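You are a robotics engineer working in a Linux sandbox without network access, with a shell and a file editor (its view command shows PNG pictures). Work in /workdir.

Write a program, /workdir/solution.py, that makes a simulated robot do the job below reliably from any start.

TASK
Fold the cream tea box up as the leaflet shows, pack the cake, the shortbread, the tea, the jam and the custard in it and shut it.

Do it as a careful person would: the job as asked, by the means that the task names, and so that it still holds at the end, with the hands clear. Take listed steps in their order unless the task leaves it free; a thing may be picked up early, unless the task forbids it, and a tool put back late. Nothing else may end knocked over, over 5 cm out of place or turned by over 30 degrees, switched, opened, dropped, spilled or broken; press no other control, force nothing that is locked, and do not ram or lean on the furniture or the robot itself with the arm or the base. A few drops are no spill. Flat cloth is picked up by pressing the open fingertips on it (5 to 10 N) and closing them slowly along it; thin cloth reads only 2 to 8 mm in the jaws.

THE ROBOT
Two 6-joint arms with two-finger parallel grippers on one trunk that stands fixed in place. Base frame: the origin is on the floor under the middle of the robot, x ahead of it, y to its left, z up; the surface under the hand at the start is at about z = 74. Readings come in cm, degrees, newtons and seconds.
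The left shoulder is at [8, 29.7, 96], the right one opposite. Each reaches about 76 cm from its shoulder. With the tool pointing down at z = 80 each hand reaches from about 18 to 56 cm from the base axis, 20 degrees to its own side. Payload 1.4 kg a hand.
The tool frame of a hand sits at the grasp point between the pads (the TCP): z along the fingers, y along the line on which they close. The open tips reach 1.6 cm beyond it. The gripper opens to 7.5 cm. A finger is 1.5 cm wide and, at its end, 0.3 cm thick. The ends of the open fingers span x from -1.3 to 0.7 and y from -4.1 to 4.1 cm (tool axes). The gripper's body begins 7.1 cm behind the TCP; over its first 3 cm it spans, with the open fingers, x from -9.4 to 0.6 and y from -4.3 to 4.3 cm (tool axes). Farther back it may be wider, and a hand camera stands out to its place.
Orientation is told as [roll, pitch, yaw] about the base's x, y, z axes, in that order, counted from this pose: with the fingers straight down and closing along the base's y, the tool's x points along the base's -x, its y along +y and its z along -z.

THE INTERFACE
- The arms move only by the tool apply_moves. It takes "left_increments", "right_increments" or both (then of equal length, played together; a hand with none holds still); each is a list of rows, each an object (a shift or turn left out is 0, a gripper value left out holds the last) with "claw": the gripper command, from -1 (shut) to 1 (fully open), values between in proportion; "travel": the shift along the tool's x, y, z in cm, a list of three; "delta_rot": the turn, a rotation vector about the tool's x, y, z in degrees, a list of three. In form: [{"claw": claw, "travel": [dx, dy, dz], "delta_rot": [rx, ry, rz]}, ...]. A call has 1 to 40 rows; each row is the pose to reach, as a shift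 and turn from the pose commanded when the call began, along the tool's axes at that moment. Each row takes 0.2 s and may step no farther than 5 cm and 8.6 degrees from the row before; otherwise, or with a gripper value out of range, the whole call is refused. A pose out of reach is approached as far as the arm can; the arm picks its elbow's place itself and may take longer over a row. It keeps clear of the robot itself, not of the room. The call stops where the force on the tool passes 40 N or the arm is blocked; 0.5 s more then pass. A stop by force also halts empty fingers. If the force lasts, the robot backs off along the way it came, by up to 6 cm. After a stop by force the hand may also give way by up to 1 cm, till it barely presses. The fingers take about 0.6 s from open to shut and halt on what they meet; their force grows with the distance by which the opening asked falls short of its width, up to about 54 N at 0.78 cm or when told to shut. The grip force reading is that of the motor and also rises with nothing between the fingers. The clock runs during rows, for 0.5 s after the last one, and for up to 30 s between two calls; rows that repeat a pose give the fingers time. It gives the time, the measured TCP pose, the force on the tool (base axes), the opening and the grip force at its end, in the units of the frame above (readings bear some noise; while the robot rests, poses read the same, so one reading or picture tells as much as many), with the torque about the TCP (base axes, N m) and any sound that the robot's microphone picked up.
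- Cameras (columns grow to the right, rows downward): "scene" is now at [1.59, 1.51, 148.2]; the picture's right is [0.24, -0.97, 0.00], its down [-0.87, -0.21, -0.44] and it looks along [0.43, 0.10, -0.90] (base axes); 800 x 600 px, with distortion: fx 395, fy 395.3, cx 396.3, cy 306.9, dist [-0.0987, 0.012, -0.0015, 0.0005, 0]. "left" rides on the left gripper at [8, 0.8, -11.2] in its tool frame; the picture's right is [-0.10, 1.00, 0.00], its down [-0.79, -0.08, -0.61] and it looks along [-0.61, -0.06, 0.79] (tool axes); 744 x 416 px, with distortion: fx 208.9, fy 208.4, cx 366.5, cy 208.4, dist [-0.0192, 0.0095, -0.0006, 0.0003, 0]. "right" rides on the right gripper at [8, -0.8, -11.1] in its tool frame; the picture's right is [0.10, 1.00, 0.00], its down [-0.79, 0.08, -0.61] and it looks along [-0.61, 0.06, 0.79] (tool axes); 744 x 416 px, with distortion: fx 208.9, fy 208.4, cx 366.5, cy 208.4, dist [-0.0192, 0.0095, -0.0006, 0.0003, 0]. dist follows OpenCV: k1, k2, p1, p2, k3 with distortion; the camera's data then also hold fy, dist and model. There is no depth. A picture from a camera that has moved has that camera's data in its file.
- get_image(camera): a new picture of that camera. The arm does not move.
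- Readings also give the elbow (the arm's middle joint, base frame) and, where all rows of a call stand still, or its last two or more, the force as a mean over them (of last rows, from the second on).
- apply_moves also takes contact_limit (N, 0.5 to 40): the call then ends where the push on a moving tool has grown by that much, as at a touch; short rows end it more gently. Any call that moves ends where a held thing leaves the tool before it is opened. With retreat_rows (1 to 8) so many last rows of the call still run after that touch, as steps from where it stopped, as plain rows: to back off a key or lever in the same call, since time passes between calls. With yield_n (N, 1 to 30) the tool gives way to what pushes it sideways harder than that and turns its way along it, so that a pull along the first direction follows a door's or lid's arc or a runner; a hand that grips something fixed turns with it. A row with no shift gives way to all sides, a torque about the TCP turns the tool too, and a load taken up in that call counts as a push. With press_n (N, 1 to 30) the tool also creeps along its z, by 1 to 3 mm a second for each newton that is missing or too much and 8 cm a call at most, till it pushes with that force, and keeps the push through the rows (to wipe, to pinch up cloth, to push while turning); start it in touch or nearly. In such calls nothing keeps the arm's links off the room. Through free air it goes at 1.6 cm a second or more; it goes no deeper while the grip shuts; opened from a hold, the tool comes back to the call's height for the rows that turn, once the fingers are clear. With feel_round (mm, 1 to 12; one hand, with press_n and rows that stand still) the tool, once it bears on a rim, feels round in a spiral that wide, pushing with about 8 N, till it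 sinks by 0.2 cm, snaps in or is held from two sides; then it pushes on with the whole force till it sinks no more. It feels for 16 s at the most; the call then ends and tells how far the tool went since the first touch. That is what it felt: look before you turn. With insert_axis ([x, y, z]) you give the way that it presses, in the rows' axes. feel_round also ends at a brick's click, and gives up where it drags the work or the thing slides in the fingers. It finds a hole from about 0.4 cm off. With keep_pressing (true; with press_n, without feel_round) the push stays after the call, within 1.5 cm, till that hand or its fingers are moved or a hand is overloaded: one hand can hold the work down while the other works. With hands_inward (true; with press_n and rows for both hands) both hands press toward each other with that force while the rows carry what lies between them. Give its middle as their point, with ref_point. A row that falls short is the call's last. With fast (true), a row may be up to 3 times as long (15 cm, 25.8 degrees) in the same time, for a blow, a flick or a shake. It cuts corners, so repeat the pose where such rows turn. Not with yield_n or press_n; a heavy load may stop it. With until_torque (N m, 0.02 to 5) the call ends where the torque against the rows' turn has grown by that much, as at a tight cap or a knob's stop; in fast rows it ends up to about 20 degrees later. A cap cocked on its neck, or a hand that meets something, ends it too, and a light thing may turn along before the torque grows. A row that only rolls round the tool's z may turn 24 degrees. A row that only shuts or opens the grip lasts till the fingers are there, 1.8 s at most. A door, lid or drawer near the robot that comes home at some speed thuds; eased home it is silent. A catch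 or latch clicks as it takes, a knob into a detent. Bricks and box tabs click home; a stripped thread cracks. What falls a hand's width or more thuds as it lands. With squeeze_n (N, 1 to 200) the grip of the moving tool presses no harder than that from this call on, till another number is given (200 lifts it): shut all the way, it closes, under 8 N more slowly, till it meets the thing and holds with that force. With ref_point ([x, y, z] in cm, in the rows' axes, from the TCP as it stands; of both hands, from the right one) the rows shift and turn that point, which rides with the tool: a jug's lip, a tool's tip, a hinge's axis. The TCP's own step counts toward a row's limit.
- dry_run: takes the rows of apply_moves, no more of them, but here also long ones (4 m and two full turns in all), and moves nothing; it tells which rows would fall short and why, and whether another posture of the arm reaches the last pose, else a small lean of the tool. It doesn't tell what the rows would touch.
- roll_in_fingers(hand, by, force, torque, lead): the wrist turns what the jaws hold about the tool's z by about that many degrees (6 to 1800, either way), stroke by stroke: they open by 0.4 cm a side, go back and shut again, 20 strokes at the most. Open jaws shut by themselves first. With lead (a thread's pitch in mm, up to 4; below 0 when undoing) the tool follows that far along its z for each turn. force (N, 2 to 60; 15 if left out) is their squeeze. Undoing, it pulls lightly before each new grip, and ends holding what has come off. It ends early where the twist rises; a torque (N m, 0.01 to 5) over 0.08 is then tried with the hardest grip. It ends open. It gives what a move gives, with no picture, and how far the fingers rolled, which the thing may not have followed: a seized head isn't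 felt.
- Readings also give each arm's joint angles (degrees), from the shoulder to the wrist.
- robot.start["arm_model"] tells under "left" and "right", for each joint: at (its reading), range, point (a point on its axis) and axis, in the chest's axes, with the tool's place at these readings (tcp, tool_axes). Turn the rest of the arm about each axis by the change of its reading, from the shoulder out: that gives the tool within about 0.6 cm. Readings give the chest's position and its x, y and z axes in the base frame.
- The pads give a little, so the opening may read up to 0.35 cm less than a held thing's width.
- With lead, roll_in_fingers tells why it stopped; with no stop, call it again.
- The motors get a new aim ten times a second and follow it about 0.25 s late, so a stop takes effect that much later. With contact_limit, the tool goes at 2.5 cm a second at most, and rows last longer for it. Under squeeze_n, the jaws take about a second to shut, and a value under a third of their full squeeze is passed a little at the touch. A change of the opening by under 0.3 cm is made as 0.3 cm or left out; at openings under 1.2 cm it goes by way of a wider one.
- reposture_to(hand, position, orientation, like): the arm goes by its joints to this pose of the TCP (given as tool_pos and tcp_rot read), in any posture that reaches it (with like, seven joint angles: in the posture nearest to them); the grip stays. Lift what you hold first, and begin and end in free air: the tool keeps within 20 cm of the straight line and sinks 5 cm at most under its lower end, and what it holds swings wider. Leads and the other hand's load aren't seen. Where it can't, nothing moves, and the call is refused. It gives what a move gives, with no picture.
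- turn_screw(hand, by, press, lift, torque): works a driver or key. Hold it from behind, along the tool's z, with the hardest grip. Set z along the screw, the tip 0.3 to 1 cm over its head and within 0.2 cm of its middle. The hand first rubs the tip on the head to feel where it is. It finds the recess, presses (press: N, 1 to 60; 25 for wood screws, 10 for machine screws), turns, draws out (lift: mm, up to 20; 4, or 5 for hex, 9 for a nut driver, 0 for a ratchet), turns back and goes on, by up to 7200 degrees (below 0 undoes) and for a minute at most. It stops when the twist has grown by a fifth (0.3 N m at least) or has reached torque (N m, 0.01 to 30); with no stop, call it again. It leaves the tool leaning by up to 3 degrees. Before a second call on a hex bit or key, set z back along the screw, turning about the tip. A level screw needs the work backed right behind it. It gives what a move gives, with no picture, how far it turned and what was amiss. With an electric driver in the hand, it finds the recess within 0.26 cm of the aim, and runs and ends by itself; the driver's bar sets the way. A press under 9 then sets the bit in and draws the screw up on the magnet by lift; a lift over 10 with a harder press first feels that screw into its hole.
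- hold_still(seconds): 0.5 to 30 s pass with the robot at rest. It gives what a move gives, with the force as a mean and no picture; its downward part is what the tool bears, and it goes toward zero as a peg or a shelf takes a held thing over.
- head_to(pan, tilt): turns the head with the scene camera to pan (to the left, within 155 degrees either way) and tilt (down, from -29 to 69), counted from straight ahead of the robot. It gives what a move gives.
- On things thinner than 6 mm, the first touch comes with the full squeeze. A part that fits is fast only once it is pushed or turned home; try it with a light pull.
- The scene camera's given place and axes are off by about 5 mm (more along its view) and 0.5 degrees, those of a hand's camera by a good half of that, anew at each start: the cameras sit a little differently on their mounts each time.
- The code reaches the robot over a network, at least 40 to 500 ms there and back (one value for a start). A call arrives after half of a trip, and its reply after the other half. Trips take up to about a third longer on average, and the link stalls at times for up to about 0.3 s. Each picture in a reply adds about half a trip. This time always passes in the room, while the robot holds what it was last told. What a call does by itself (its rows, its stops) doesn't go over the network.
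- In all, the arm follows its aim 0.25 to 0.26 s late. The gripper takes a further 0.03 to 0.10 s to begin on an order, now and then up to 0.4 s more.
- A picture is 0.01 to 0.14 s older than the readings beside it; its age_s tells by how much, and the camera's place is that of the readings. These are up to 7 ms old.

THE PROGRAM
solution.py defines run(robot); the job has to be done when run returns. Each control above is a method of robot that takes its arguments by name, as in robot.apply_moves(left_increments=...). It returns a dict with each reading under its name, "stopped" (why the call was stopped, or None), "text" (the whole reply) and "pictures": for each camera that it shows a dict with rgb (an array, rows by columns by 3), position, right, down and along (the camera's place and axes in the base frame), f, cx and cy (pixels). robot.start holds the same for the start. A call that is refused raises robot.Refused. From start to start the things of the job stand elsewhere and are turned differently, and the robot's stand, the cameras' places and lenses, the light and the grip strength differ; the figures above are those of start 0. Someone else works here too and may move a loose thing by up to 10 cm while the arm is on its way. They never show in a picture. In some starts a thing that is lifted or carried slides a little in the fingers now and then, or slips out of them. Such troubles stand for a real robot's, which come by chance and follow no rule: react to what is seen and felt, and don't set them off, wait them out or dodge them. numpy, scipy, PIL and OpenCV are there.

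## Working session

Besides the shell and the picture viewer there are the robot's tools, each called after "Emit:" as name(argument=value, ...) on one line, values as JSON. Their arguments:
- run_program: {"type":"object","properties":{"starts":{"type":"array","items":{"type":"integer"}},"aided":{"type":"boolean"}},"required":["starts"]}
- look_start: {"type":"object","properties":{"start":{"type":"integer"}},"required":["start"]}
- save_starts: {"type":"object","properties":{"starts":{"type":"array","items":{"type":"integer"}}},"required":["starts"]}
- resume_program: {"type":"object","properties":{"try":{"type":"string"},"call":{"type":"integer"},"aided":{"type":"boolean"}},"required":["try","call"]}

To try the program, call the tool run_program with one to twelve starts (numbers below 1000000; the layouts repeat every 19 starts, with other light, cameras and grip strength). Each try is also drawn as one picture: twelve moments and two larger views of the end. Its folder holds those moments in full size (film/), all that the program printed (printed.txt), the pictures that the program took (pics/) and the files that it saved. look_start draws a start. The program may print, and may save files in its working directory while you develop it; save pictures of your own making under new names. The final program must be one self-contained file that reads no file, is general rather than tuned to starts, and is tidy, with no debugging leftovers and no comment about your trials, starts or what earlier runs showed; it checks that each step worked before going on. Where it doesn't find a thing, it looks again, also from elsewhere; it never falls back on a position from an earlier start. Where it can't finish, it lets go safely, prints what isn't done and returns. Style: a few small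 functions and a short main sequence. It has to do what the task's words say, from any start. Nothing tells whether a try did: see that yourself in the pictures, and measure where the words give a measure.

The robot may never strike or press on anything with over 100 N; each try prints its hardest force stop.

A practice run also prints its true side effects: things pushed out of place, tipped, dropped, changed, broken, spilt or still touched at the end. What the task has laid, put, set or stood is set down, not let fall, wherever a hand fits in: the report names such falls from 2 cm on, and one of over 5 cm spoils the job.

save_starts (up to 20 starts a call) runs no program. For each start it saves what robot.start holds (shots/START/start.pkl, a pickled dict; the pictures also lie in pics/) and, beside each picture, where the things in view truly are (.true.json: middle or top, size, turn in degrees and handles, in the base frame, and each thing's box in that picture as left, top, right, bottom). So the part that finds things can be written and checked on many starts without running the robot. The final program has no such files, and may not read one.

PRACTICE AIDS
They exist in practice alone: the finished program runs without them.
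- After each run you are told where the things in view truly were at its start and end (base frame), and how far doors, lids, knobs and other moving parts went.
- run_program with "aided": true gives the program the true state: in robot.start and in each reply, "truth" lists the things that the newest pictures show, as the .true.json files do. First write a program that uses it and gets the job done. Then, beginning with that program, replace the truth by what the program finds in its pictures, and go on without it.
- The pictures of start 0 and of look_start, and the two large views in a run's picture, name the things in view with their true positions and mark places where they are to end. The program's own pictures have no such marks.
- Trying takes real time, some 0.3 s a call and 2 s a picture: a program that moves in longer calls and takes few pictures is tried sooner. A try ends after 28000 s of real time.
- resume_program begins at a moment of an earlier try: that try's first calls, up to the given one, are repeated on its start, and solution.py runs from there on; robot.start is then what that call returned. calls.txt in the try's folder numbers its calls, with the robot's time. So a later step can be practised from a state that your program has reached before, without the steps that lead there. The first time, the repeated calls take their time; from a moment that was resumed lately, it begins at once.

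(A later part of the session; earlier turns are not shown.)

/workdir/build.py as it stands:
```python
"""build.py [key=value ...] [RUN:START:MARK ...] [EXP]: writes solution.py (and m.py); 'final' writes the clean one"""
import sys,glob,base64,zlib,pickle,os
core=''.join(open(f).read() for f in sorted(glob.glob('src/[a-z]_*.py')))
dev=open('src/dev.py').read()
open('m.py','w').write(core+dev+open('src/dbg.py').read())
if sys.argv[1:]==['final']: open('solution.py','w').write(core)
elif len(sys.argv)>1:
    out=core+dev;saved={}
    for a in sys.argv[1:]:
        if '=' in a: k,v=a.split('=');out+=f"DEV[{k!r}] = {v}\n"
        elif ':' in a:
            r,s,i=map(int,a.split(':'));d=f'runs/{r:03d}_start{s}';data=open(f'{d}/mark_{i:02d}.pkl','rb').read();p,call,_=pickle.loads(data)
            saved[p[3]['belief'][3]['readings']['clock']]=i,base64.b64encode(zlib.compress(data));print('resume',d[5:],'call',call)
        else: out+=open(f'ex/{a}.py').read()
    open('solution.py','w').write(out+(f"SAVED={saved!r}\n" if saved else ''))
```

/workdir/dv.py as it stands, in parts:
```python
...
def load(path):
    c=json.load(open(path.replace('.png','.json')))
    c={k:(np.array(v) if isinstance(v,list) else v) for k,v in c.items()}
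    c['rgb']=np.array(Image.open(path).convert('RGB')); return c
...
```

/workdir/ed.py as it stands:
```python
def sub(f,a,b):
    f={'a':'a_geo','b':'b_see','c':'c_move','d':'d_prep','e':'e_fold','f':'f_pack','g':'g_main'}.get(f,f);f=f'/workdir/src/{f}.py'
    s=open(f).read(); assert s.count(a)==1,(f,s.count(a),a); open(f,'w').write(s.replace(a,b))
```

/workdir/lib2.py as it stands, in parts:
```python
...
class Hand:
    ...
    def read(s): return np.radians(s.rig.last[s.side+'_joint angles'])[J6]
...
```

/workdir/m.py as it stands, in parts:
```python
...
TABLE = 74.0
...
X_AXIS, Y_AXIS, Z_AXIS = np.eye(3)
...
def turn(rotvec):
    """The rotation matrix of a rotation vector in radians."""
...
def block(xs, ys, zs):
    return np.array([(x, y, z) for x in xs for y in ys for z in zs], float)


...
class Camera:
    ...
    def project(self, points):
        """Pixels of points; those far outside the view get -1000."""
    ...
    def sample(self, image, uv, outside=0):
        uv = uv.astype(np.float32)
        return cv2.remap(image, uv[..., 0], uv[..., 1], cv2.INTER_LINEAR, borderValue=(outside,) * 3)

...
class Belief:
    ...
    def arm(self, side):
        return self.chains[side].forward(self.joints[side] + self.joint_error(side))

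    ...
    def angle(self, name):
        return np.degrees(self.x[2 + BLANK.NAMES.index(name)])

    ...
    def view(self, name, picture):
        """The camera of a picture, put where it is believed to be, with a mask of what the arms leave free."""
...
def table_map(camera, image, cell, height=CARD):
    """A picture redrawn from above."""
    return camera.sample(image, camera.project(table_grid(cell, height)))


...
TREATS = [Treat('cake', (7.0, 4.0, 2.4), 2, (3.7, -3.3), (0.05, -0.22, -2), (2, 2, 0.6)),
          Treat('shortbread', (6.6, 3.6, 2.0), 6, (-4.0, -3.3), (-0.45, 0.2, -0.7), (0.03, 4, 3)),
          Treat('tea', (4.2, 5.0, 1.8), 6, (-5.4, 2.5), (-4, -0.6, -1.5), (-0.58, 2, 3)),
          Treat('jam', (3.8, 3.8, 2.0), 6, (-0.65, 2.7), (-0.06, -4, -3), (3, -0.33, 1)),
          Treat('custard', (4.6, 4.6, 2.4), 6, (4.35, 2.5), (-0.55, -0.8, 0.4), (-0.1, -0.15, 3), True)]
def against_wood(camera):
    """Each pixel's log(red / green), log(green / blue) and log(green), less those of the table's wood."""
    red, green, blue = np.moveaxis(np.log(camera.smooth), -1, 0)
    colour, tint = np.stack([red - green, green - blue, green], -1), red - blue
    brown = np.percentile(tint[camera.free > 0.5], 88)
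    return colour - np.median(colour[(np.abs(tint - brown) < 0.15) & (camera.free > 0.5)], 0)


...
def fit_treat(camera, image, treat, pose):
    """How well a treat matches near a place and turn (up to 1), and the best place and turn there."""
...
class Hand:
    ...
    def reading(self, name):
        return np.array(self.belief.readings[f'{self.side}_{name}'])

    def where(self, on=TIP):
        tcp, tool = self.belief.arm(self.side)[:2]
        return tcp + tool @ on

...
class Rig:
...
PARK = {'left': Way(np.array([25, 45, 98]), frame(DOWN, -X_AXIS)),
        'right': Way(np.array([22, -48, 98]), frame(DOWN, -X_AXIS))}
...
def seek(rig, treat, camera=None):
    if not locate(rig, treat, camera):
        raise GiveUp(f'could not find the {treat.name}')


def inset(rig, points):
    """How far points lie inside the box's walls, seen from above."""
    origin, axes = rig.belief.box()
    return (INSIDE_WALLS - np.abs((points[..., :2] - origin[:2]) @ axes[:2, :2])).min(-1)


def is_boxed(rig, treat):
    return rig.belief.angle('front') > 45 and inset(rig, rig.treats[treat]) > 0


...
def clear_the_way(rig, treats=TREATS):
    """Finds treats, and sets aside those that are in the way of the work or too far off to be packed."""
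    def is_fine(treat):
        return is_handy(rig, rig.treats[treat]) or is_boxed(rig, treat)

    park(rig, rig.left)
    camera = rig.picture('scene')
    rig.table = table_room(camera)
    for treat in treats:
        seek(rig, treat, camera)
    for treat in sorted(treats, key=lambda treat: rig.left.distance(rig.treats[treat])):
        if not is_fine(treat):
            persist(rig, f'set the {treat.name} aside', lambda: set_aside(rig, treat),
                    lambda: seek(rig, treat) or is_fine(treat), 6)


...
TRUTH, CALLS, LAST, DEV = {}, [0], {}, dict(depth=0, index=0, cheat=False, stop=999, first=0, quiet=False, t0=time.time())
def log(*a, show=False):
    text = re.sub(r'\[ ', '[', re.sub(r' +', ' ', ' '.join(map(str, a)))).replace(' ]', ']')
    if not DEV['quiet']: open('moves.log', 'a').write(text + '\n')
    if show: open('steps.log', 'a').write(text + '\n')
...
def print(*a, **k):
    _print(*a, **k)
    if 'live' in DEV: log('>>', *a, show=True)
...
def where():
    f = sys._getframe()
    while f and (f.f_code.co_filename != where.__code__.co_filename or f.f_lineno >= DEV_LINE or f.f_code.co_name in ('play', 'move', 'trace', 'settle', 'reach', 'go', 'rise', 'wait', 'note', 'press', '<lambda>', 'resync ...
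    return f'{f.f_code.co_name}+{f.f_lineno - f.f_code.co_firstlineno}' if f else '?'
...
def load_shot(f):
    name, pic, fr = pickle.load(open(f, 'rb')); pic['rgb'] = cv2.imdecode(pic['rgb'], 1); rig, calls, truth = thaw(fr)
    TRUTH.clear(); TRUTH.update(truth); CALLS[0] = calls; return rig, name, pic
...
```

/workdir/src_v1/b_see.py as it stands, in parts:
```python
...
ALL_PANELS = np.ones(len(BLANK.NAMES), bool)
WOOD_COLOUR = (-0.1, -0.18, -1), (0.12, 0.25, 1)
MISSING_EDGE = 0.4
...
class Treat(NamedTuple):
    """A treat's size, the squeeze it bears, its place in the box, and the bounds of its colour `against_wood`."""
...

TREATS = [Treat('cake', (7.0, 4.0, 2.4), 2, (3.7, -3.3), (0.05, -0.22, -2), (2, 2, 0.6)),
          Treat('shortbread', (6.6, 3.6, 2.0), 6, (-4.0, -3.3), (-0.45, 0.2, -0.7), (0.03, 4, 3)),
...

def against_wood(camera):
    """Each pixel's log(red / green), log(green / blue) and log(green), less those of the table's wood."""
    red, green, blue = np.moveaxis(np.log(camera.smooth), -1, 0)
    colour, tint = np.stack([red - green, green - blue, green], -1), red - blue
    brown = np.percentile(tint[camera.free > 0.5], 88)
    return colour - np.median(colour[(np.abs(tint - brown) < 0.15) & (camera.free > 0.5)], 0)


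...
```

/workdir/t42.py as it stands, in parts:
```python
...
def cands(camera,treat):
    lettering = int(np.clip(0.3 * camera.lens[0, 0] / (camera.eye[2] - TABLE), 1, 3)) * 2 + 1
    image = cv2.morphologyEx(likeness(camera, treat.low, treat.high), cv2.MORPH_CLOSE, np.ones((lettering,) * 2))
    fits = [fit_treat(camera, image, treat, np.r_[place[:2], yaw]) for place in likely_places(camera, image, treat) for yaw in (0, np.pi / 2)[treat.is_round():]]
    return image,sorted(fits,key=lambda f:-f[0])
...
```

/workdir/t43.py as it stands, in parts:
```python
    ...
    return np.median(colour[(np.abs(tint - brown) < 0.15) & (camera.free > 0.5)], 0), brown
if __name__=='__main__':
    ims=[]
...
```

View /workdir/v/x.png

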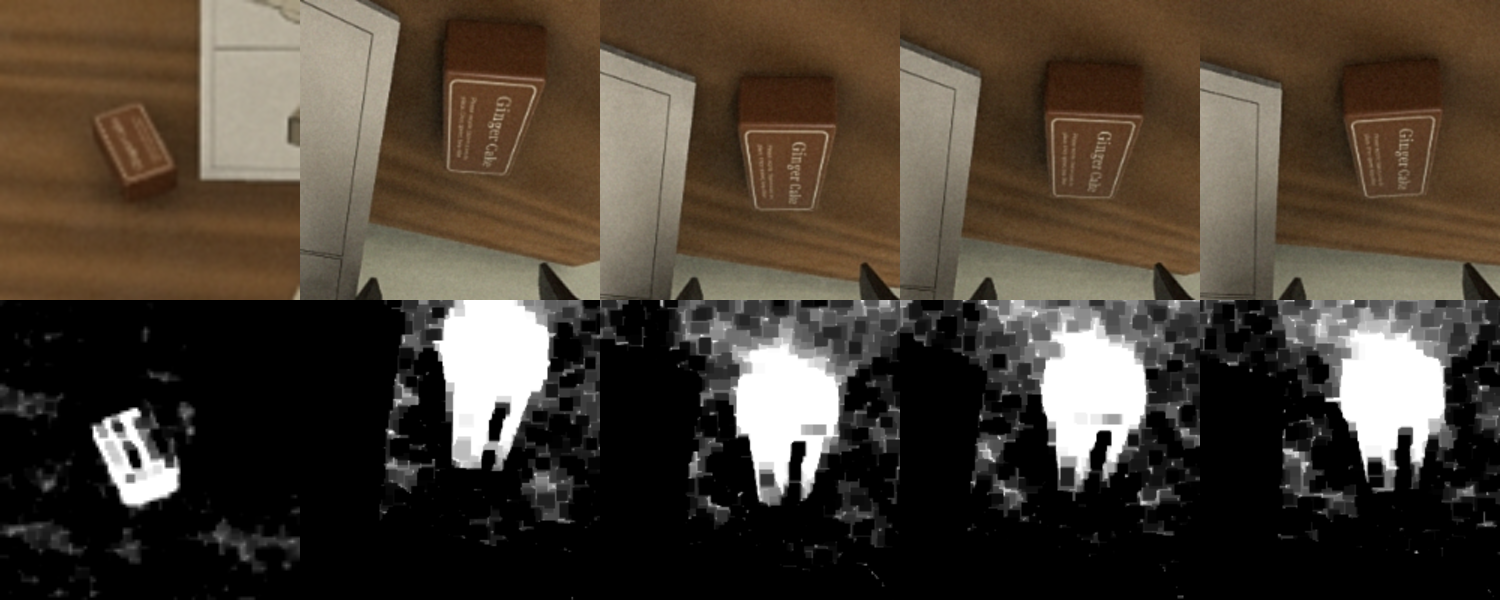

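```bash
cd /workdir; python3 - <<'E'
from ed import sub
sub('b','''    brown = np.percentile(tint[camera.free > 0.5], 88)
    return colour''','''    table, free = (table_map(camera, image, 1)[25:75, 30:105] for image in (tint, camera.free))
    brown = np.percentile(table[free > 0.99] if free.max() > 0.99 else tint, 88)
    return colour''')
E
python3 build.py; cat > t45.py <<'E'
"""collects pictures in which treats are sought, with fresh truth: cache of (camera, known, true)"""
from m import *
import sys,glob,pickle
items=[]
for d in sorted(sum([glob.glob(f'runs/{int(r):03d}_start*') for r in sys.argv[1:]],[])):
    for f in sorted(glob.glob(d+'/shot_*.pkl')):
        if 'right' in f: continue
        rig,name,pic=load_shot(f); t=TREATS[0]
        if 'cake' not in TRUTH or TRUTH['cake']['call']<CALLS[0] or TRUTH['cake']['tilt']>3: continue
        c=np.array(TRUTH['cake']['centre']); tip=rig.left.where()
        if name=='scene': kind='head' if np.linalg.norm(tip-PARK['left'].point)<4 else None
        else: kind='close' if np.linalg.norm((tip-c)[:2])<9 and float(rig.left.reading('opening'))>7 and tip[2]<86 and rig.treats else None
        if kind: items.append((f,kind,c,np.radians(TRUTH['cake']['yaw']),np.degrees(np.arccos(-rig.belief.arm('left')[1][2,2]))))
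pickle.dump(items,open('cakes.pkl','wb')); print(len(items),sum(i[1]=='close' for i in items))
E
OMP_NUM_THREADS=1 timeout 570 python3 t45.py 79 82 83 89 94 95
```

```text
1236 107
```

```bash
cd /workdir; cat > t46.py <<'E'
from m import *
import pickle,random
items=pickle.load(open('cakes.pkl','rb')); random.seed(1)
heads=[i for i in items if i[1]=='head']; byrun={}
for i in heads: byrun.setdefault(i[0].split('/')[1],[]).append(i)
sel=[i for i in items if i[1]=='close']+sum([[v[0],v[len(v)//2]] for v in byrun.values()],[])
t=TREATS[0]; out=[]
for f,kind,c,yaw,lean in sel:
    rig,name,pic=load_shot(f); cam=rig.belief.view(name,pic); col=against_wood(cam)
    # crop for speed
    uv=cam.project(c+block((-8,8),(-8,8),(0,))); uv=uv[uv[:,0]>-999]
    u0,v0=np.maximum(uv.min(0),0).astype(int); u1,v1=uv.max(0).astype(int)
    if len(uv)<4: u0=v0=0;u1=v1=999
    cam.lens=cam.lens.copy(); cam.crop=(u0,v0); cam.col=col[v0:v1,u0:u1].astype(np.float16); cam.fr=cam.free[v0:v1,u0:u1].astype(np.uint8); cam.shape=cam.free.shape
    cam.rgb=cam.rgb[v0:v1,u0:u1].copy(); del cam.smooth,cam.free
    out.append((f,kind,c,yaw,lean,cam))
pickle.dump(out,open('cakes2.pkl','wb')); print(len(out))
E
OMP_NUM_THREADS=1 timeout 570 python3 t46.py; cat > t47.py <<'E'
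from m import *
import pickle,sys
out=pickle.load(open('cakes2.pkl','rb')); t=TREATS[0]
def full(cam):
    col=np.zeros((*cam.shape,3),np.float32); cam.free=np.zeros(cam.shape,np.float32); u,v=cam.crop; h,w=cam.fr.shape
    col[v:v+h,u:u+w]=cam.col; cam.free[v:v+h,u:u+w]=cam.fr; return col
def mask(cam,col,k,low,high,k2=0):
    c=col.copy(); c[...,0]+=-k*c[...,1]+k2*c[...,2]
    im=np.clip(np.minimum(c-low,high-c).min(-1)/.06+.5,0,1).astype(np.float32)
    l=int(np.clip(0.3*cam.lens[0,0]/(cam.eye[2]-TABLE),1,3))*2+1
    return cv2.morphologyEx(im,cv2.MORPH_CLOSE,np.ones((l,l)))
if __name__=='__main__':
    import matplotlib; matplotlib.use('Agg'); import matplotlib.pyplot as P
    fig,ax=P.subplots(2,3,figsize=(15,9)); D={}
    for f,kind,c,yaw,lean,cam in out:
        col=full(cam); m,p=fit_treat(cam,mask(cam,col,0,t.low,t.high),t,np.r_[c[:2],yaw])
        if m<.7: continue
        def sil(g):
            z=np.zeros(cam.shape,np.uint8); pts=block((-3.5-g,3.5+g),(-2-g,2+g),(0,2.4))@turn(Z_AXIS*p[2]).T+[*p[:2],74]
            return cv2.fillConvexPoly(z,cv2.convexHull(np.int32(cam.project(pts))),1)>0
        key=kind if kind=='head' else 'low' if lean>14 else 'upright'
        for n,mk in (('in',sil(-.35)),('out',sil(1.5)&~sil(.5))):
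            v=col[mk&(cam.free>.5)]; D.setdefault((key,n),[]).append(v[np.random.permutation(len(v))[:100]])
    for j,key in enumerate(('head','upright','low')):
        for n,cl in (('out','g'),('in','r')):
            v=np.vstack(D[key,n]); ax[0,j].plot(v[:,1],v[:,0],cl+',',alpha=.5); ax[1,j].plot(v[:,2],v[:,0]-.5*v[:,1],cl+',',alpha=.5)
        ax[0,j].set(title=key,xlim=(-.4,.5),ylim=(-.3,.6)); ax[1,j].set(xlim=(-1.8,1),ylim=(-.2,.5)); ax[0,j].grid(); ax[1,j].grid()
    P.tight_layout(); P.savefig('v/x.png',dpi=90)
E
OMP_NUM_THREADS=1 python3 t47.py
```

```text
215Traceback (most recent call last):
  File "/workdir/t47.py", line 13, in <module>
    import matplotlib; matplotlib.use('Agg'); import matplotlib.pyplot as P
    ^^^^^^^^^^^^^^^^^
ModuleNotFoundError: No module named 'matplotlib'
```

```bash
cd /workdir; python3 - <<'E'
s=open('t47.py').read()
s=s.replace("    import matplotlib; matplotlib.use('Agg'); import matplotlib.pyplot as P\n    fig,ax=P.subplots(2,3,figsize=(15,9)); D={}\n","    D={}\n")
i=s.index("    for j,key in enumerate(")
s=s[:i]+'''    def plot(get,xl,yl,key):
        im=np.zeros((400,450,3),np.uint8)
        for n,ch in (('out',1),('in',2)):
            x,y=get(np.vstack(D[key,n])); H=np.histogram2d(y,x,(100,112),(yl,xl))[0][::-1]
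            im[...,ch]=cv2.resize(np.clip(70*np.log1p(H*4000/len(x)*2),0,255).astype(np.uint8),(450,400),interpolation=0)
        for g in np.arange(-2,2,.1 if xl[1]-xl[0]<1.5 else .5):
            u=int((g-xl[0])/(xl[1]-xl[0])*450); cv2.line(im,(u,0),(u,400),(120 if abs(g)>.01 else 255,60,60)); cv2.putText(im,f'{g:.1f}',(u,395),0,.35,(255,255,255))
        for g in np.arange(-2,2,.1):
            v=400-int((g-yl[0])/(yl[1]-yl[0])*400); cv2.line(im,(0,v),(450,v),(120 if abs(g)>.01 else 255,60,60)); cv2.putText(im,f'{g:.1f}',(0,v),0,.35,(255,255,255))
        cv2.putText(im,f'{key} {len(D[key,"in"])}',(200,15),0,.5,(255,255,255)); return im
    cv2.imwrite('v/x.png',np.hstack([np.vstack([plot(lambda v:(v[:,1],v[:,0]),(-.4,.5),(-.3,.6),k),plot(lambda v:(v[:,2],v[:,0]-.5*v[:,1]),(-1.8,1),(-.2,.5),k)]) for k in ('head','upright','low')]))
'''
open('t47.py','w').write(s)
E
OMP_NUM_THREADS=1 python3 t47.py
```

```text
(no output)
```

View /workdir/v/x.png

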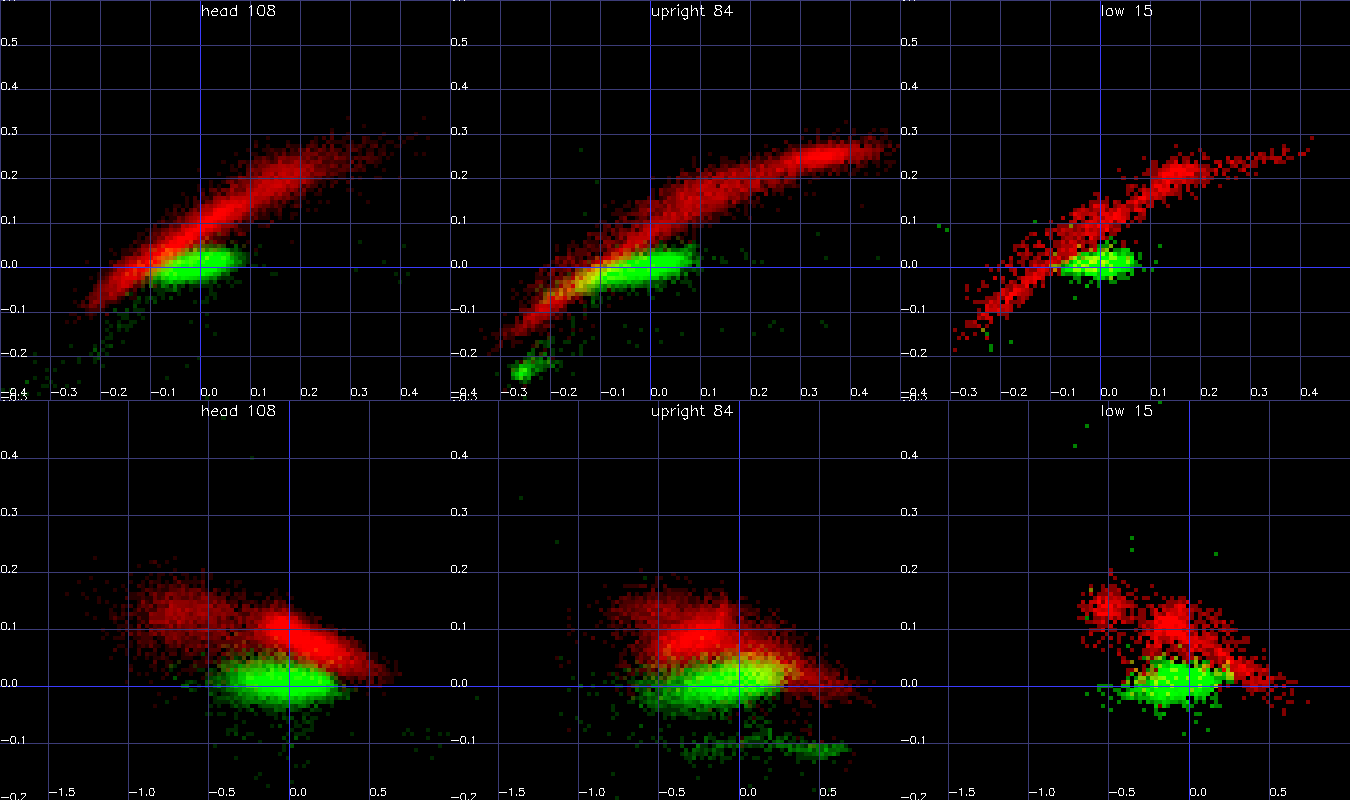

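```bash
cd /workdir; cat > t48.py <<'E'
from t47 import *
def local(cam,col,c):
    pts=c*[1,1,0]+[0,0,74]+np.array([[r*np.cos(a),r*np.sin(a),0] for r in (5,5.5,6,6.5) for a in np.arange(0,6.28,.1)])
    uv=cam.project(pts)[None]; v=cam.sample(col,uv)[0]; ok=(cam.sample(cam.free,uv)[0]>.99)&(np.abs(v[:,0]+v[:,1])<.2)
    return np.median(v[ok],0) if ok.sum()>10 else 0
V={'old':dict(),'th.065':dict(th=.065),'k':dict(k=.25,k2=.07,th=.055),'blur':dict(blur=1),'loc':dict(loc=1),'blur+k':dict(blur=1,k=.25,k2=.07,th=.05),'blur+loc':dict(blur=1,loc=1),'all':dict(blur=1,loc=1,k=.25,k2=.07,th=.05)}
if len(sys.argv)>1: V={a:eval(f'dict({a})') for a in sys.argv[1:]}
R={}
for f,kind,c,yaw,lean,cam in out:
    key=kind if kind=='head' else 'low' if lean>14 else 'upright'
    if key=='head' and hash(f)%2: continue
    col0=full(cam)
    for n,o in V.items():
        col=col0-local(cam,col0,c) if o.get('loc') else col0
        if o.get('blur') and key!='head': col=cv2.GaussianBlur(col.astype(np.float32),(0,0),o['blur'])
        m,p=fit_treat(cam,mask(cam,col,o.get('k',0),(o.get('th',.05),-.22,-2),t.high,o.get('k2',0)),t,np.r_[c[:2],yaw])
        R.setdefault((key,n),[]).append((m,np.linalg.norm(p[:2]-c[:2]),abs((np.degrees(p[2]-yaw)+90)%180-90)))
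for (key,n),v in sorted(R.items(),key=lambda kv:kv[0][0]):
    v=np.array(v); print(f'{key:8}{n:34}',len(v),'match',*[f'{x:.2f}' for x in np.percentile(v[:,0],[0,10,50])],'pos',*[f'{x:.2f}' for x in np.percentile(v[:,1],[50,90,100])],'yaw',*[f'{x:.1f}' for x in np.percentile(v[:,2],[50,90,100])])
E
OMP_NUM_THREADS=1 timeout 570 python3 t48.py
```

```text
head    old                                54 match 0.79 0.86 0.93 pos 0.85 1.50 1.67 yaw 2.6 6.2 7.6
head    th.065                             54 match 0.71 0.80 0.90 pos 0.79 1.51 1.65 yaw 3.8 6.6 7.8
head    k                                  54 match 0.85 0.90 0.96 pos 0.76 1.41 1.56 yaw 3.0 6.1 8.7
head    blur                               54 match 0.79 0.86 0.93 pos 0.85 1.50 1.67 yaw 2.6 6.2 7.6
head    loc                                54 match 0.77 0.85 0.93 pos 0.86 1.50 1.63 yaw 3.0 6.1 6.9
head    blur+k                             54 match 0.88 0.92 0.96 pos 0.76 1.39 1.59 yaw 2.2 5.2 7.6
head    blur+loc                           54 match 0.77 0.85 0.93 pos 0.86 1.50 1.63 yaw 3.0 6.1 6.9
head    all                                54 match 0.86 0.90 0.95 pos 0.74 1.43 1.59 yaw 3.0 6.0 7.6
low     old                                19 match 0.49 0.54 0.90 pos 1.38 1.79 2.42 yaw 2.3 9.0 14.0
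low     th.065                             19 match 0.46 0.49 0.84 pos 1.31 1.58 2.39 yaw 2.3 8.0 8.7
low     k                                  19 match 0.57 0.61 0.90 pos 1.37 1.74 2.65 yaw 2.8 7.6 13.8
low     blur                               19 match 0.43 0.53 0.83 pos 1.31 1.65 2.68 yaw 1.4 8.2 11.9
low     loc                                19 match 0.51 0.54 0.90 pos 1.39 1.79 2.42 yaw 2.1 9.0 14.0
low     blur+k                             19 match 0.58 0.59 0.86 pos 1.28 1.87 2.68 yaw 3.0 7.3 14.4
low     blur+loc                           19 match 0.44 0.49 0.80 pos 1.21 1.57 2.68 yaw 3.9 8.3 10.3
low     all                                19 match 0.59 0.59 0.87 pos 1.32 1.87 2.68 yaw 2.3 7.3 14.4
upright old                                88 match 0.52 0.76 0.96 pos 0.98 1.57 2.59 yaw 0.7 2.3 3.4
upright th.065                             88 match 0.47 0.72 0.97 pos 0.99 1.56 2.77 yaw 0.7 2.3 8.0
upright k                                  88 match 0.50 0.72 0.96 pos 0.99 1.51 2.74 yaw 0.7 2.3 5.0
upright blur                               88 match 0.45 0.71 0.96 pos 0.99 1.59 2.57 yaw 0.7 2.3 11.7
upright loc                                88 match 0.52 0.79 0.96 pos 0.99 1.57 2.61 yaw 0.7 2.3 3.9
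upright blur+k                             88 match 0.48 0.67 0.95 pos 0.97 1.54 2.78 yaw 0.7 1.8 5.0
upright blur+loc                           88 match 0.45 0.73 0.96 pos 1.00 1.64 2.64 yaw 0.7 2.3 5.7
upright all                                88 match 0.49 0.75 0.96 pos 0.99 1.55 2.78 yaw 0.7 2.3 5.0
```

```bash
cd /workdir; cat > t49.py <<'E'
from t47 import *
rows=[]
for f,kind,c,yaw,lean,cam in out:
    if kind=='head': continue
    col=full(cam); a=mask(cam,col,0,(.05,-.22,-2),t.high); b=mask(cam,col,.25,(.05,-.22,-2),t.high,.07)
    (m,p),(m2,p2)=(fit_treat(cam,im,t,np.r_[c[:2],yaw]) for im in (a,b))
    if min(m,m2)<.72:
        u,v=cam.project(c).astype(int); rgb=np.zeros((*cam.shape,3),np.uint8); u0,v0=cam.crop; h,w=cam.fr.shape; rgb[v0:v0+h,u0:u0+w]=cam.rgb[...,::-1]
        cut=lambda im:cv2.getRectSubPix(im,(150,150),(float(u),float(v)))
        g=lambda x:np.uint8(np.dstack([x*(.5+.5*cam.free)]*3)*255)
        cell=np.vstack([cut(rgb),cut(g(a)),cut(g(b))]); cv2.putText(cell,f'{m:.2f} {m2:.2f}',(2,14),0,.5,(0,255,255)); rows.append(cell); print(f[5:],round(lean),f'{m:.2f} {m2:.2f}')
while len(rows)%9: rows.append(0*rows[0])
cv2.imwrite('v/x.png',np.vstack([np.hstack(rows[i:i+9]) for i in range(0,len(rows),9)]))
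E
OMP_NUM_THREADS=1 python3 t49.py
```

```text
079_start19/shot_0667_left.pkl 1 0.74 0.66
079_start46/shot_0795_left.pkl 1 0.69 0.61
082_start50/shot_0030_left.pkl 0 0.71 0.71
083_start68/shot_0718_left.pkl 0 0.52 0.52
089_start77/shot_0093_left.pkl 23 0.71 0.85
089_start85/shot_0813_left.pkl 1 0.70 0.57
089_start89/shot_0628_left.pkl 8 0.74 0.68
095_start203/shot_0646_left.pkl 9 0.79 0.65
095_start206/shot_0665_left.pkl 0 0.81 0.70
095_start207/shot_0101_left.pkl 47 0.54 0.61
095_start207/shot_0110_left.pkl 43 0.57 0.61
095_start207/shot_0126_left.pkl 46 0.49 0.69
095_start207/shot_0132_left.pkl 46 0.53 0.63
095_start207/shot_0307_left.pkl 0 0.69 0.73
095_start207/shot_0317_left.pkl 0 0.64 0.71
```

View /workdir/v/x.png

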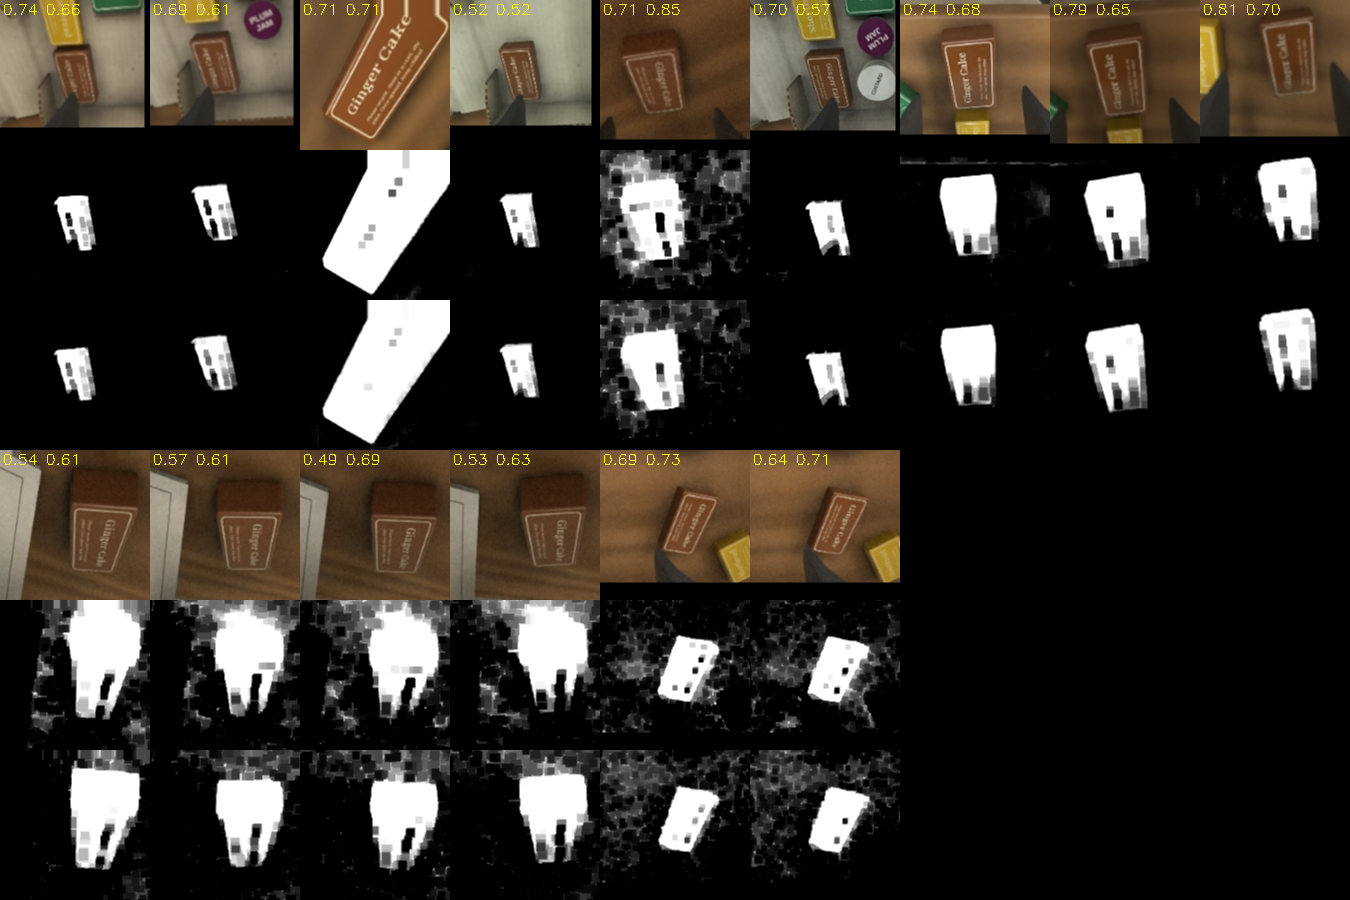

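```bash
cd /workdir; python3 - <<'E'
from ed import sub
s=open('src/b_see.py').read()
i=s.index("TREATS = [Treat('cake'"); j=s.index("def against_wood")
s=s[:i]+'''TREATS = [Treat('cake', (7.0, 4.0, 2.4), 2, (3.7, -3.3), (-1, -0.22, -2, 0.05), (2, 2, 0.6, 9)),
          Treat('shortbread', (6.6, 3.6, 2.0), 6, (-4.0, -3.3), (-0.45, 0.2, -0.7, -9), (0.03, 4, 3, 9)),
          Treat('tea', (4.2, 5.0, 1.8), 6, (-5.4, 2.5), (-4, -0.6, -1.5, -9), (-0.58, 2, 3, 9)),
          Treat('jam', (3.8, 3.8, 2.0), 6, (-0.65, 2.7), (-0.06, -4, -3, -9), (3, -0.33, 1, 9)),
          Treat('custard', (4.6, 4.6, 2.4), 6, (4.35, 2.5), (-0.55, -0.8, 0.4, -9), (-0.1, -0.15, 3, 9), True)]


'''+s[j:]
open('src/b_see.py','w').write(s)
sub('b','WOOD_COLOUR = (-0.1, -0.18, -1), (0.12, 0.25, 1)','WOOD_COLOUR = (-0.1, -0.18, -1, -9), (0.12, 0.25, 1, 9)')
sub('b','''    """Each pixel's log(red / green), log(green / blue) and log(green), less those of the table's wood."""''','''    """Each pixel's log(red / green), log(green / blue), log(green) and ruddiness, less those of the table's wood."""''')
sub('b','''    colour, tint = np.stack([red - green, green - blue, green], -1), red - blue
''','''    ruddy = red - green - 0.25 * (green - blue) + 0.07 * green
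    colour, tint = np.stack([red - green, green - blue, green, ruddy], -1), red - blue
''')
sub('d','lambda: seek(rig, treat) or is_fine(treat), 6)','lambda: seek(rig, treat) or is_fine(treat), 9)')
E
python3 build.py; for s in 203 204; do grep -n '!!.*\(blocked\|limit\)' runs/095_start$s/steps.log | cut -c1-150; done; grep -B14 -A8 '!!.*blocked' runs/095_start203/moves.log | cut -c1-190;  grep -B9 -A6 '!!.*limit' runs/095_start204/moves.log | cut -c1-190; grep -h '!!.*\(blocked\|limit\)' runs/0{79,82,83,89}_*/steps.log | cut -c1-120
```

```text
49: !! 509 hold+7 stopped in row 12 (left hand): the arm was blocked (hand on something outside)
22: !! 252 pry+13 stopped in row 2 (right hand): the force on the tool passed its limit at 40 N
494 crease_over+9 r aim [-2. -30.5 0.3] tips [-2.2 -26.8 0.4] [-2.2 -34.3 0.4] F [0. 1. 2.] w 7.46 0.0 |
495 crease_over+14 r aim [-2. -27.5 3.2] tips [-1.8 -26.3 3.4] [-1.8 -31.3 3.6] F [0. -7. -3.] w 5.02 2.9 | lid:3 flap:47
496 crease_over+19 r aim [-2. -27.5 3.2] tips [-1.7 -26.6 3.3] [-1.8 -29.7 3.4] F [4. -5. 2.] w 3.01 2.1 | lid:-0 flap:75
497 crease_over+19 r aim [-2. -26.9 3.2] tips [-1.9 -25.3 3.2] [-1.9 -28.3 3.2] F [2. -4. 4.] w 3.01 1.4 | flap:92
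498 crease_over+19 r aim [-2. -26.4 3.1] tips [-2. -25.1 3.1] [-2. -28.1 3.1] F [-0. -5. 3.] w 3.01 1.8 | flap:96
499 crease_over+23 r aim [-2. -26.4 3.1] tips [-2. -24.8 3.] [-2. -27.8 3.] F [-1. -4. 2.] w 3.01 1.4 | flap:101
500 crease_over+25 r aim [-2. -28.8 8.1] tips [-1.7 -26.8 8.1] [-1.7 -29.8 8.] F [-0. 1. -2.] w 2.98 0.1 | flap:52
 look 503 0.75 [39.8 -1.5 1.] err [-1.1 -0.8 -2.] flap:51/54
#28 slide_box c503 t890
#29 fold the right wing c503 t890
505 hold+7 l aim [-2.1 -9.3 1.5] tips [-1.8 -9.6 1.8] F [-6. 4. 2.] w 0.0 39.7 | [39.6 -0.9 1.]
506 hold+7 l aim [-2.1 -9.3 1.5] tips [-1.7 -9.5 1.7] F [-0. -0. 1.] w 0.0 39.2 |
507 hold+7 l aim [-2.1 -9.3 1.5] tips [-1.8 -9.4 1.6] F [0. -1. 2.] w 0.0 39.9 |
508 hold+7 l aim [-2.1 -9.3 1.5] tips [-2.3 -9.3 1.4] F [-1. 1. 2.] w 0.0 39.2 |
 !! 509 hold+7 stopped in row 12 (left hand): the arm was blocked (hand on something outside)
509 hold+7 l aim [-2.6 -9.1 0.2] tips [-2.6 -9.1 0.2] F [2. 1. 4.] w 0.0 39.5 |
>> Stopped while trying to fold the right wing: stopped in row 12 (left hand): the arm was blocked (hand on something outside); the commanded pose is now the measured one
510 let_go+7 l aim [-2.6 -9.1 12.] tips [-2.9 -8.1 9.7] [-2.8 -9.5 10.2] F [0. 0. -3.] w 1.5 0.2 | [39.4 -0.7 1.]
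511 let_go+7 r aim [1.8 -33.8 12.4] tips [1.8 -31.6 12.4] [1.8 -36.1 12.3] F [2. -1. 1.] w 4.48 0.1 |
512 inspect+2 r aim [1.8 -33.8 12.4] tips [1.8 -31.7 12.4] [1.8 -36.1 12.3] F [2. 0. 0.] w 4.48 0.1 |
 look 516 0.79 [39.4 -0.7 1.] err [-1. -0.7 -2.3] RW:0?/3
517 hold+7 l aim [-2.2 -9.9 12.] tips [-2.7 -8.8 9.8] [-2.6 -10.2 10.3] F [-0. 0. -2.] w 1.5 0.0 |
520 hold+7 l aim [-2.1 -9.3 0.3] tips [-2.3 -8.8 -0.8] F [0. 2. 28.] w 0.0 41.2 |
234 hold+7 r aim [0.4 -10. 1.5] tips [0.6 -9.9 1.4] F [1. -1. -2.] w 0.0 38.0 |
235 hold+7 r aim [0.4 -10. 0.3] tips [0.5 -9.9 0.] F [0. -1. 10.] w 0.0 37.8 |
242 act+8 l aim [-0.9 11.3 9.] tips [-0.5 10.8 8.8] F [0. 1. -2.] w 0.0 38.2 | [39.5 -10.8 0.] top:4
243 act+8 r aim [0.7 -9.7 9.] tips [1.4 -9.9 9.1] F [-0. 0. -3.] w 0.0 38.5 |
 look 246 0.96 [39.5 -10.8 0.] err [-0.9 -0.2 -0.1]
#18 fold the right side c246 t448
248 hold+7 l aim [-2.5 11. 1.5] tips [-2.3 10.9 1.4] F [1. -2. -0.] w 0.0 38.6 |
249 hold+7 l aim [-2.5 11. 0.3] tips [-2.5 11.1 -0.4] F [0. 1. 20.] w 0.0 39.5 |
251 pry+11 r aim [-11.9 -4.5 0.2] tips [-15.7 -4.4 -0.2] [-8.3 -4.4 0.1] F [1. 1. 22.] w 7.46 0.1 |
 !! 252 pry+13 stopped in row 2 (right hand): the force on the tool passed its limit at 40 N
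252 pry+13 r aim [-12.2 -4.5 0.] tips [-15.6 -4.6 -0.1] [-8.9 -4.5 0.2] F [0. -0. 0.] w 6.68 0.2 |
>> Stopped while trying to fold the right side: stopped in row 2 (right hand): the force on the tool passed its limit at 40 N (the readings are from after the stop); the commanded pose is no
253 let_go+7 l aim [-2.5 10.9 12.] tips [-2.1 11.3 11.5] [-2.1 9.9 12.] F [-0. -0. -2.] w 1.47 0.1 |
254 let_go+7 r aim [-12.2 -4.5 12.] tips [-15.4 -4.2 11.8] [-7.9 -4.2 12.2] F [0. -0. -2.] w 7.48 0.0 |
255 inspect+2 r aim [-12.2 -4.5 12.] tips [-15.7 -4.5 11.9] [-8.2 -4.4 12.2] F [-0. 0. -3.] w 7.48 0.2 |
 look 259 0.93 [39.6 -10.8 0.] err [-1. -0.2 -0.1] RS:0?/1 RFE:1/1 RBE:0?/-1
 !! 203 pry+19 stopped in row 2 (left hand): the force on the tool passed its limit at 48 N
 !! 506 lock_tabs+12 stopped in row 4 (left hand): the arm was blocked
 !! 727 lock_tabs+12 stopped in row 3 (left hand): the force on the tool passed its limit at 40 N
 !! 282 pry+17 stopped in row 10 (right hand): the force on the tool passed its limit at 40 N
 !! 171 pry+17 stopped in row 10 (left hand): the force on the tool passed its limit at 40 N
```

```bash
cd /workdir; cat > t50.py <<'E'
"""head pictures with the left hand parked: found or not, best match and the best false match"""
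from t42 import *
S={}
for d in sorted(sum([glob.glob(f'runs/{int(r):03d}_start*') for r in sys.argv[1:]],[])):
    fs=[]
    for f in sorted(glob.glob(d+'/shot_*_scene.pkl'))[1:]:
        rig,name,pic=load_shot(f)
        if np.linalg.norm(rig.left.where()-PARK['left'].point)<4: fs.append(f)
    for f in fs[::3]+[sorted(glob.glob(d+'/shot_*_scene.pkl'))[-1]]:
        rig,name,pic=load_shot(f); cam=rig.belief.view(name,pic)
        for t in TREATS:
            _,fits=cands(cam,t); c=np.array(TRUTH[t.name]['centre']); shut=rig.belief.angle('lid')>60
            good=max([m for m,p in fits if np.linalg.norm(p[:2]-c[:2])<2.3 and not shut],default=0); bad=max([(m,tuple(p[:2].round())) for m,p in fits if np.linalg.norm(p[:2]-c[:2])>4 or shut],default=(0,0))
            S.setdefault(t.name,[]).append((good if not is_boxed(rig,t) else 1,bad[0])) if rig.treats and not shut else None
            lim=.88 if t.lid_only else .55
            if bad[0]>lim-.08 or (good<lim+.1 and not shut and inset(rig,c)<0): print(f[5:],t.name,f'{good:.2f} false {bad[0]:.2f}',np.array(bad[1]),flush=True)
for k,v in S.items(): print(k,len(v),np.percentile(np.array(v),[0,5,95,100],axis=0).T.round(2).tolist())
E
OMP_NUM_THREADS=1 timeout 570 python3 t50.py 95
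```

```text
095_start203/shot_0025_scene.pkl custard 1.00 false 0.86 [20. 35.]
095_start203/shot_0571_scene.pkl custard 1.00 false 0.86 [20. 35.]
095_start203/shot_0731_scene.pkl custard 1.00 false 0.86 [20. 35.]
095_start203/shot_0758_scene.pkl custard 1.00 false 0.86 [20. 35.]
095_start209/shot_0303_scene.pkl custard 1.00 false 0.85 [51.  0.]
cake 66 [[0.83, 0.87, 1.0, 1.0], [0.06, 0.08, 0.24, 0.35]]
shortbread 66 [[0.99, 1.0, 1.0, 1.0], [0.0, 0.0, 0.1, 0.19]]
tea 66 [[0.94, 0.95, 1.0, 1.0], [0.0, 0.0, 0.03, 0.04]]
jam 66 [[1.0, 1.0, 1.0, 1.0], [0.0, 0.0, 0.0, 0.07]]
custard 66 [[1.0, 1.0, 1.0, 1.0], [0.34, 0.39, 0.83, 0.86]]
```

```bash
cd /workdir; cp -r src src_old96; python3 build.py cheat=0; rm -rf runs/0[0-6]*_start*/pics runs/0[0-6]*_start*/film; df -h . | tail -1
```

```text
/dev/vda        252G   13G   69G  16% /
```

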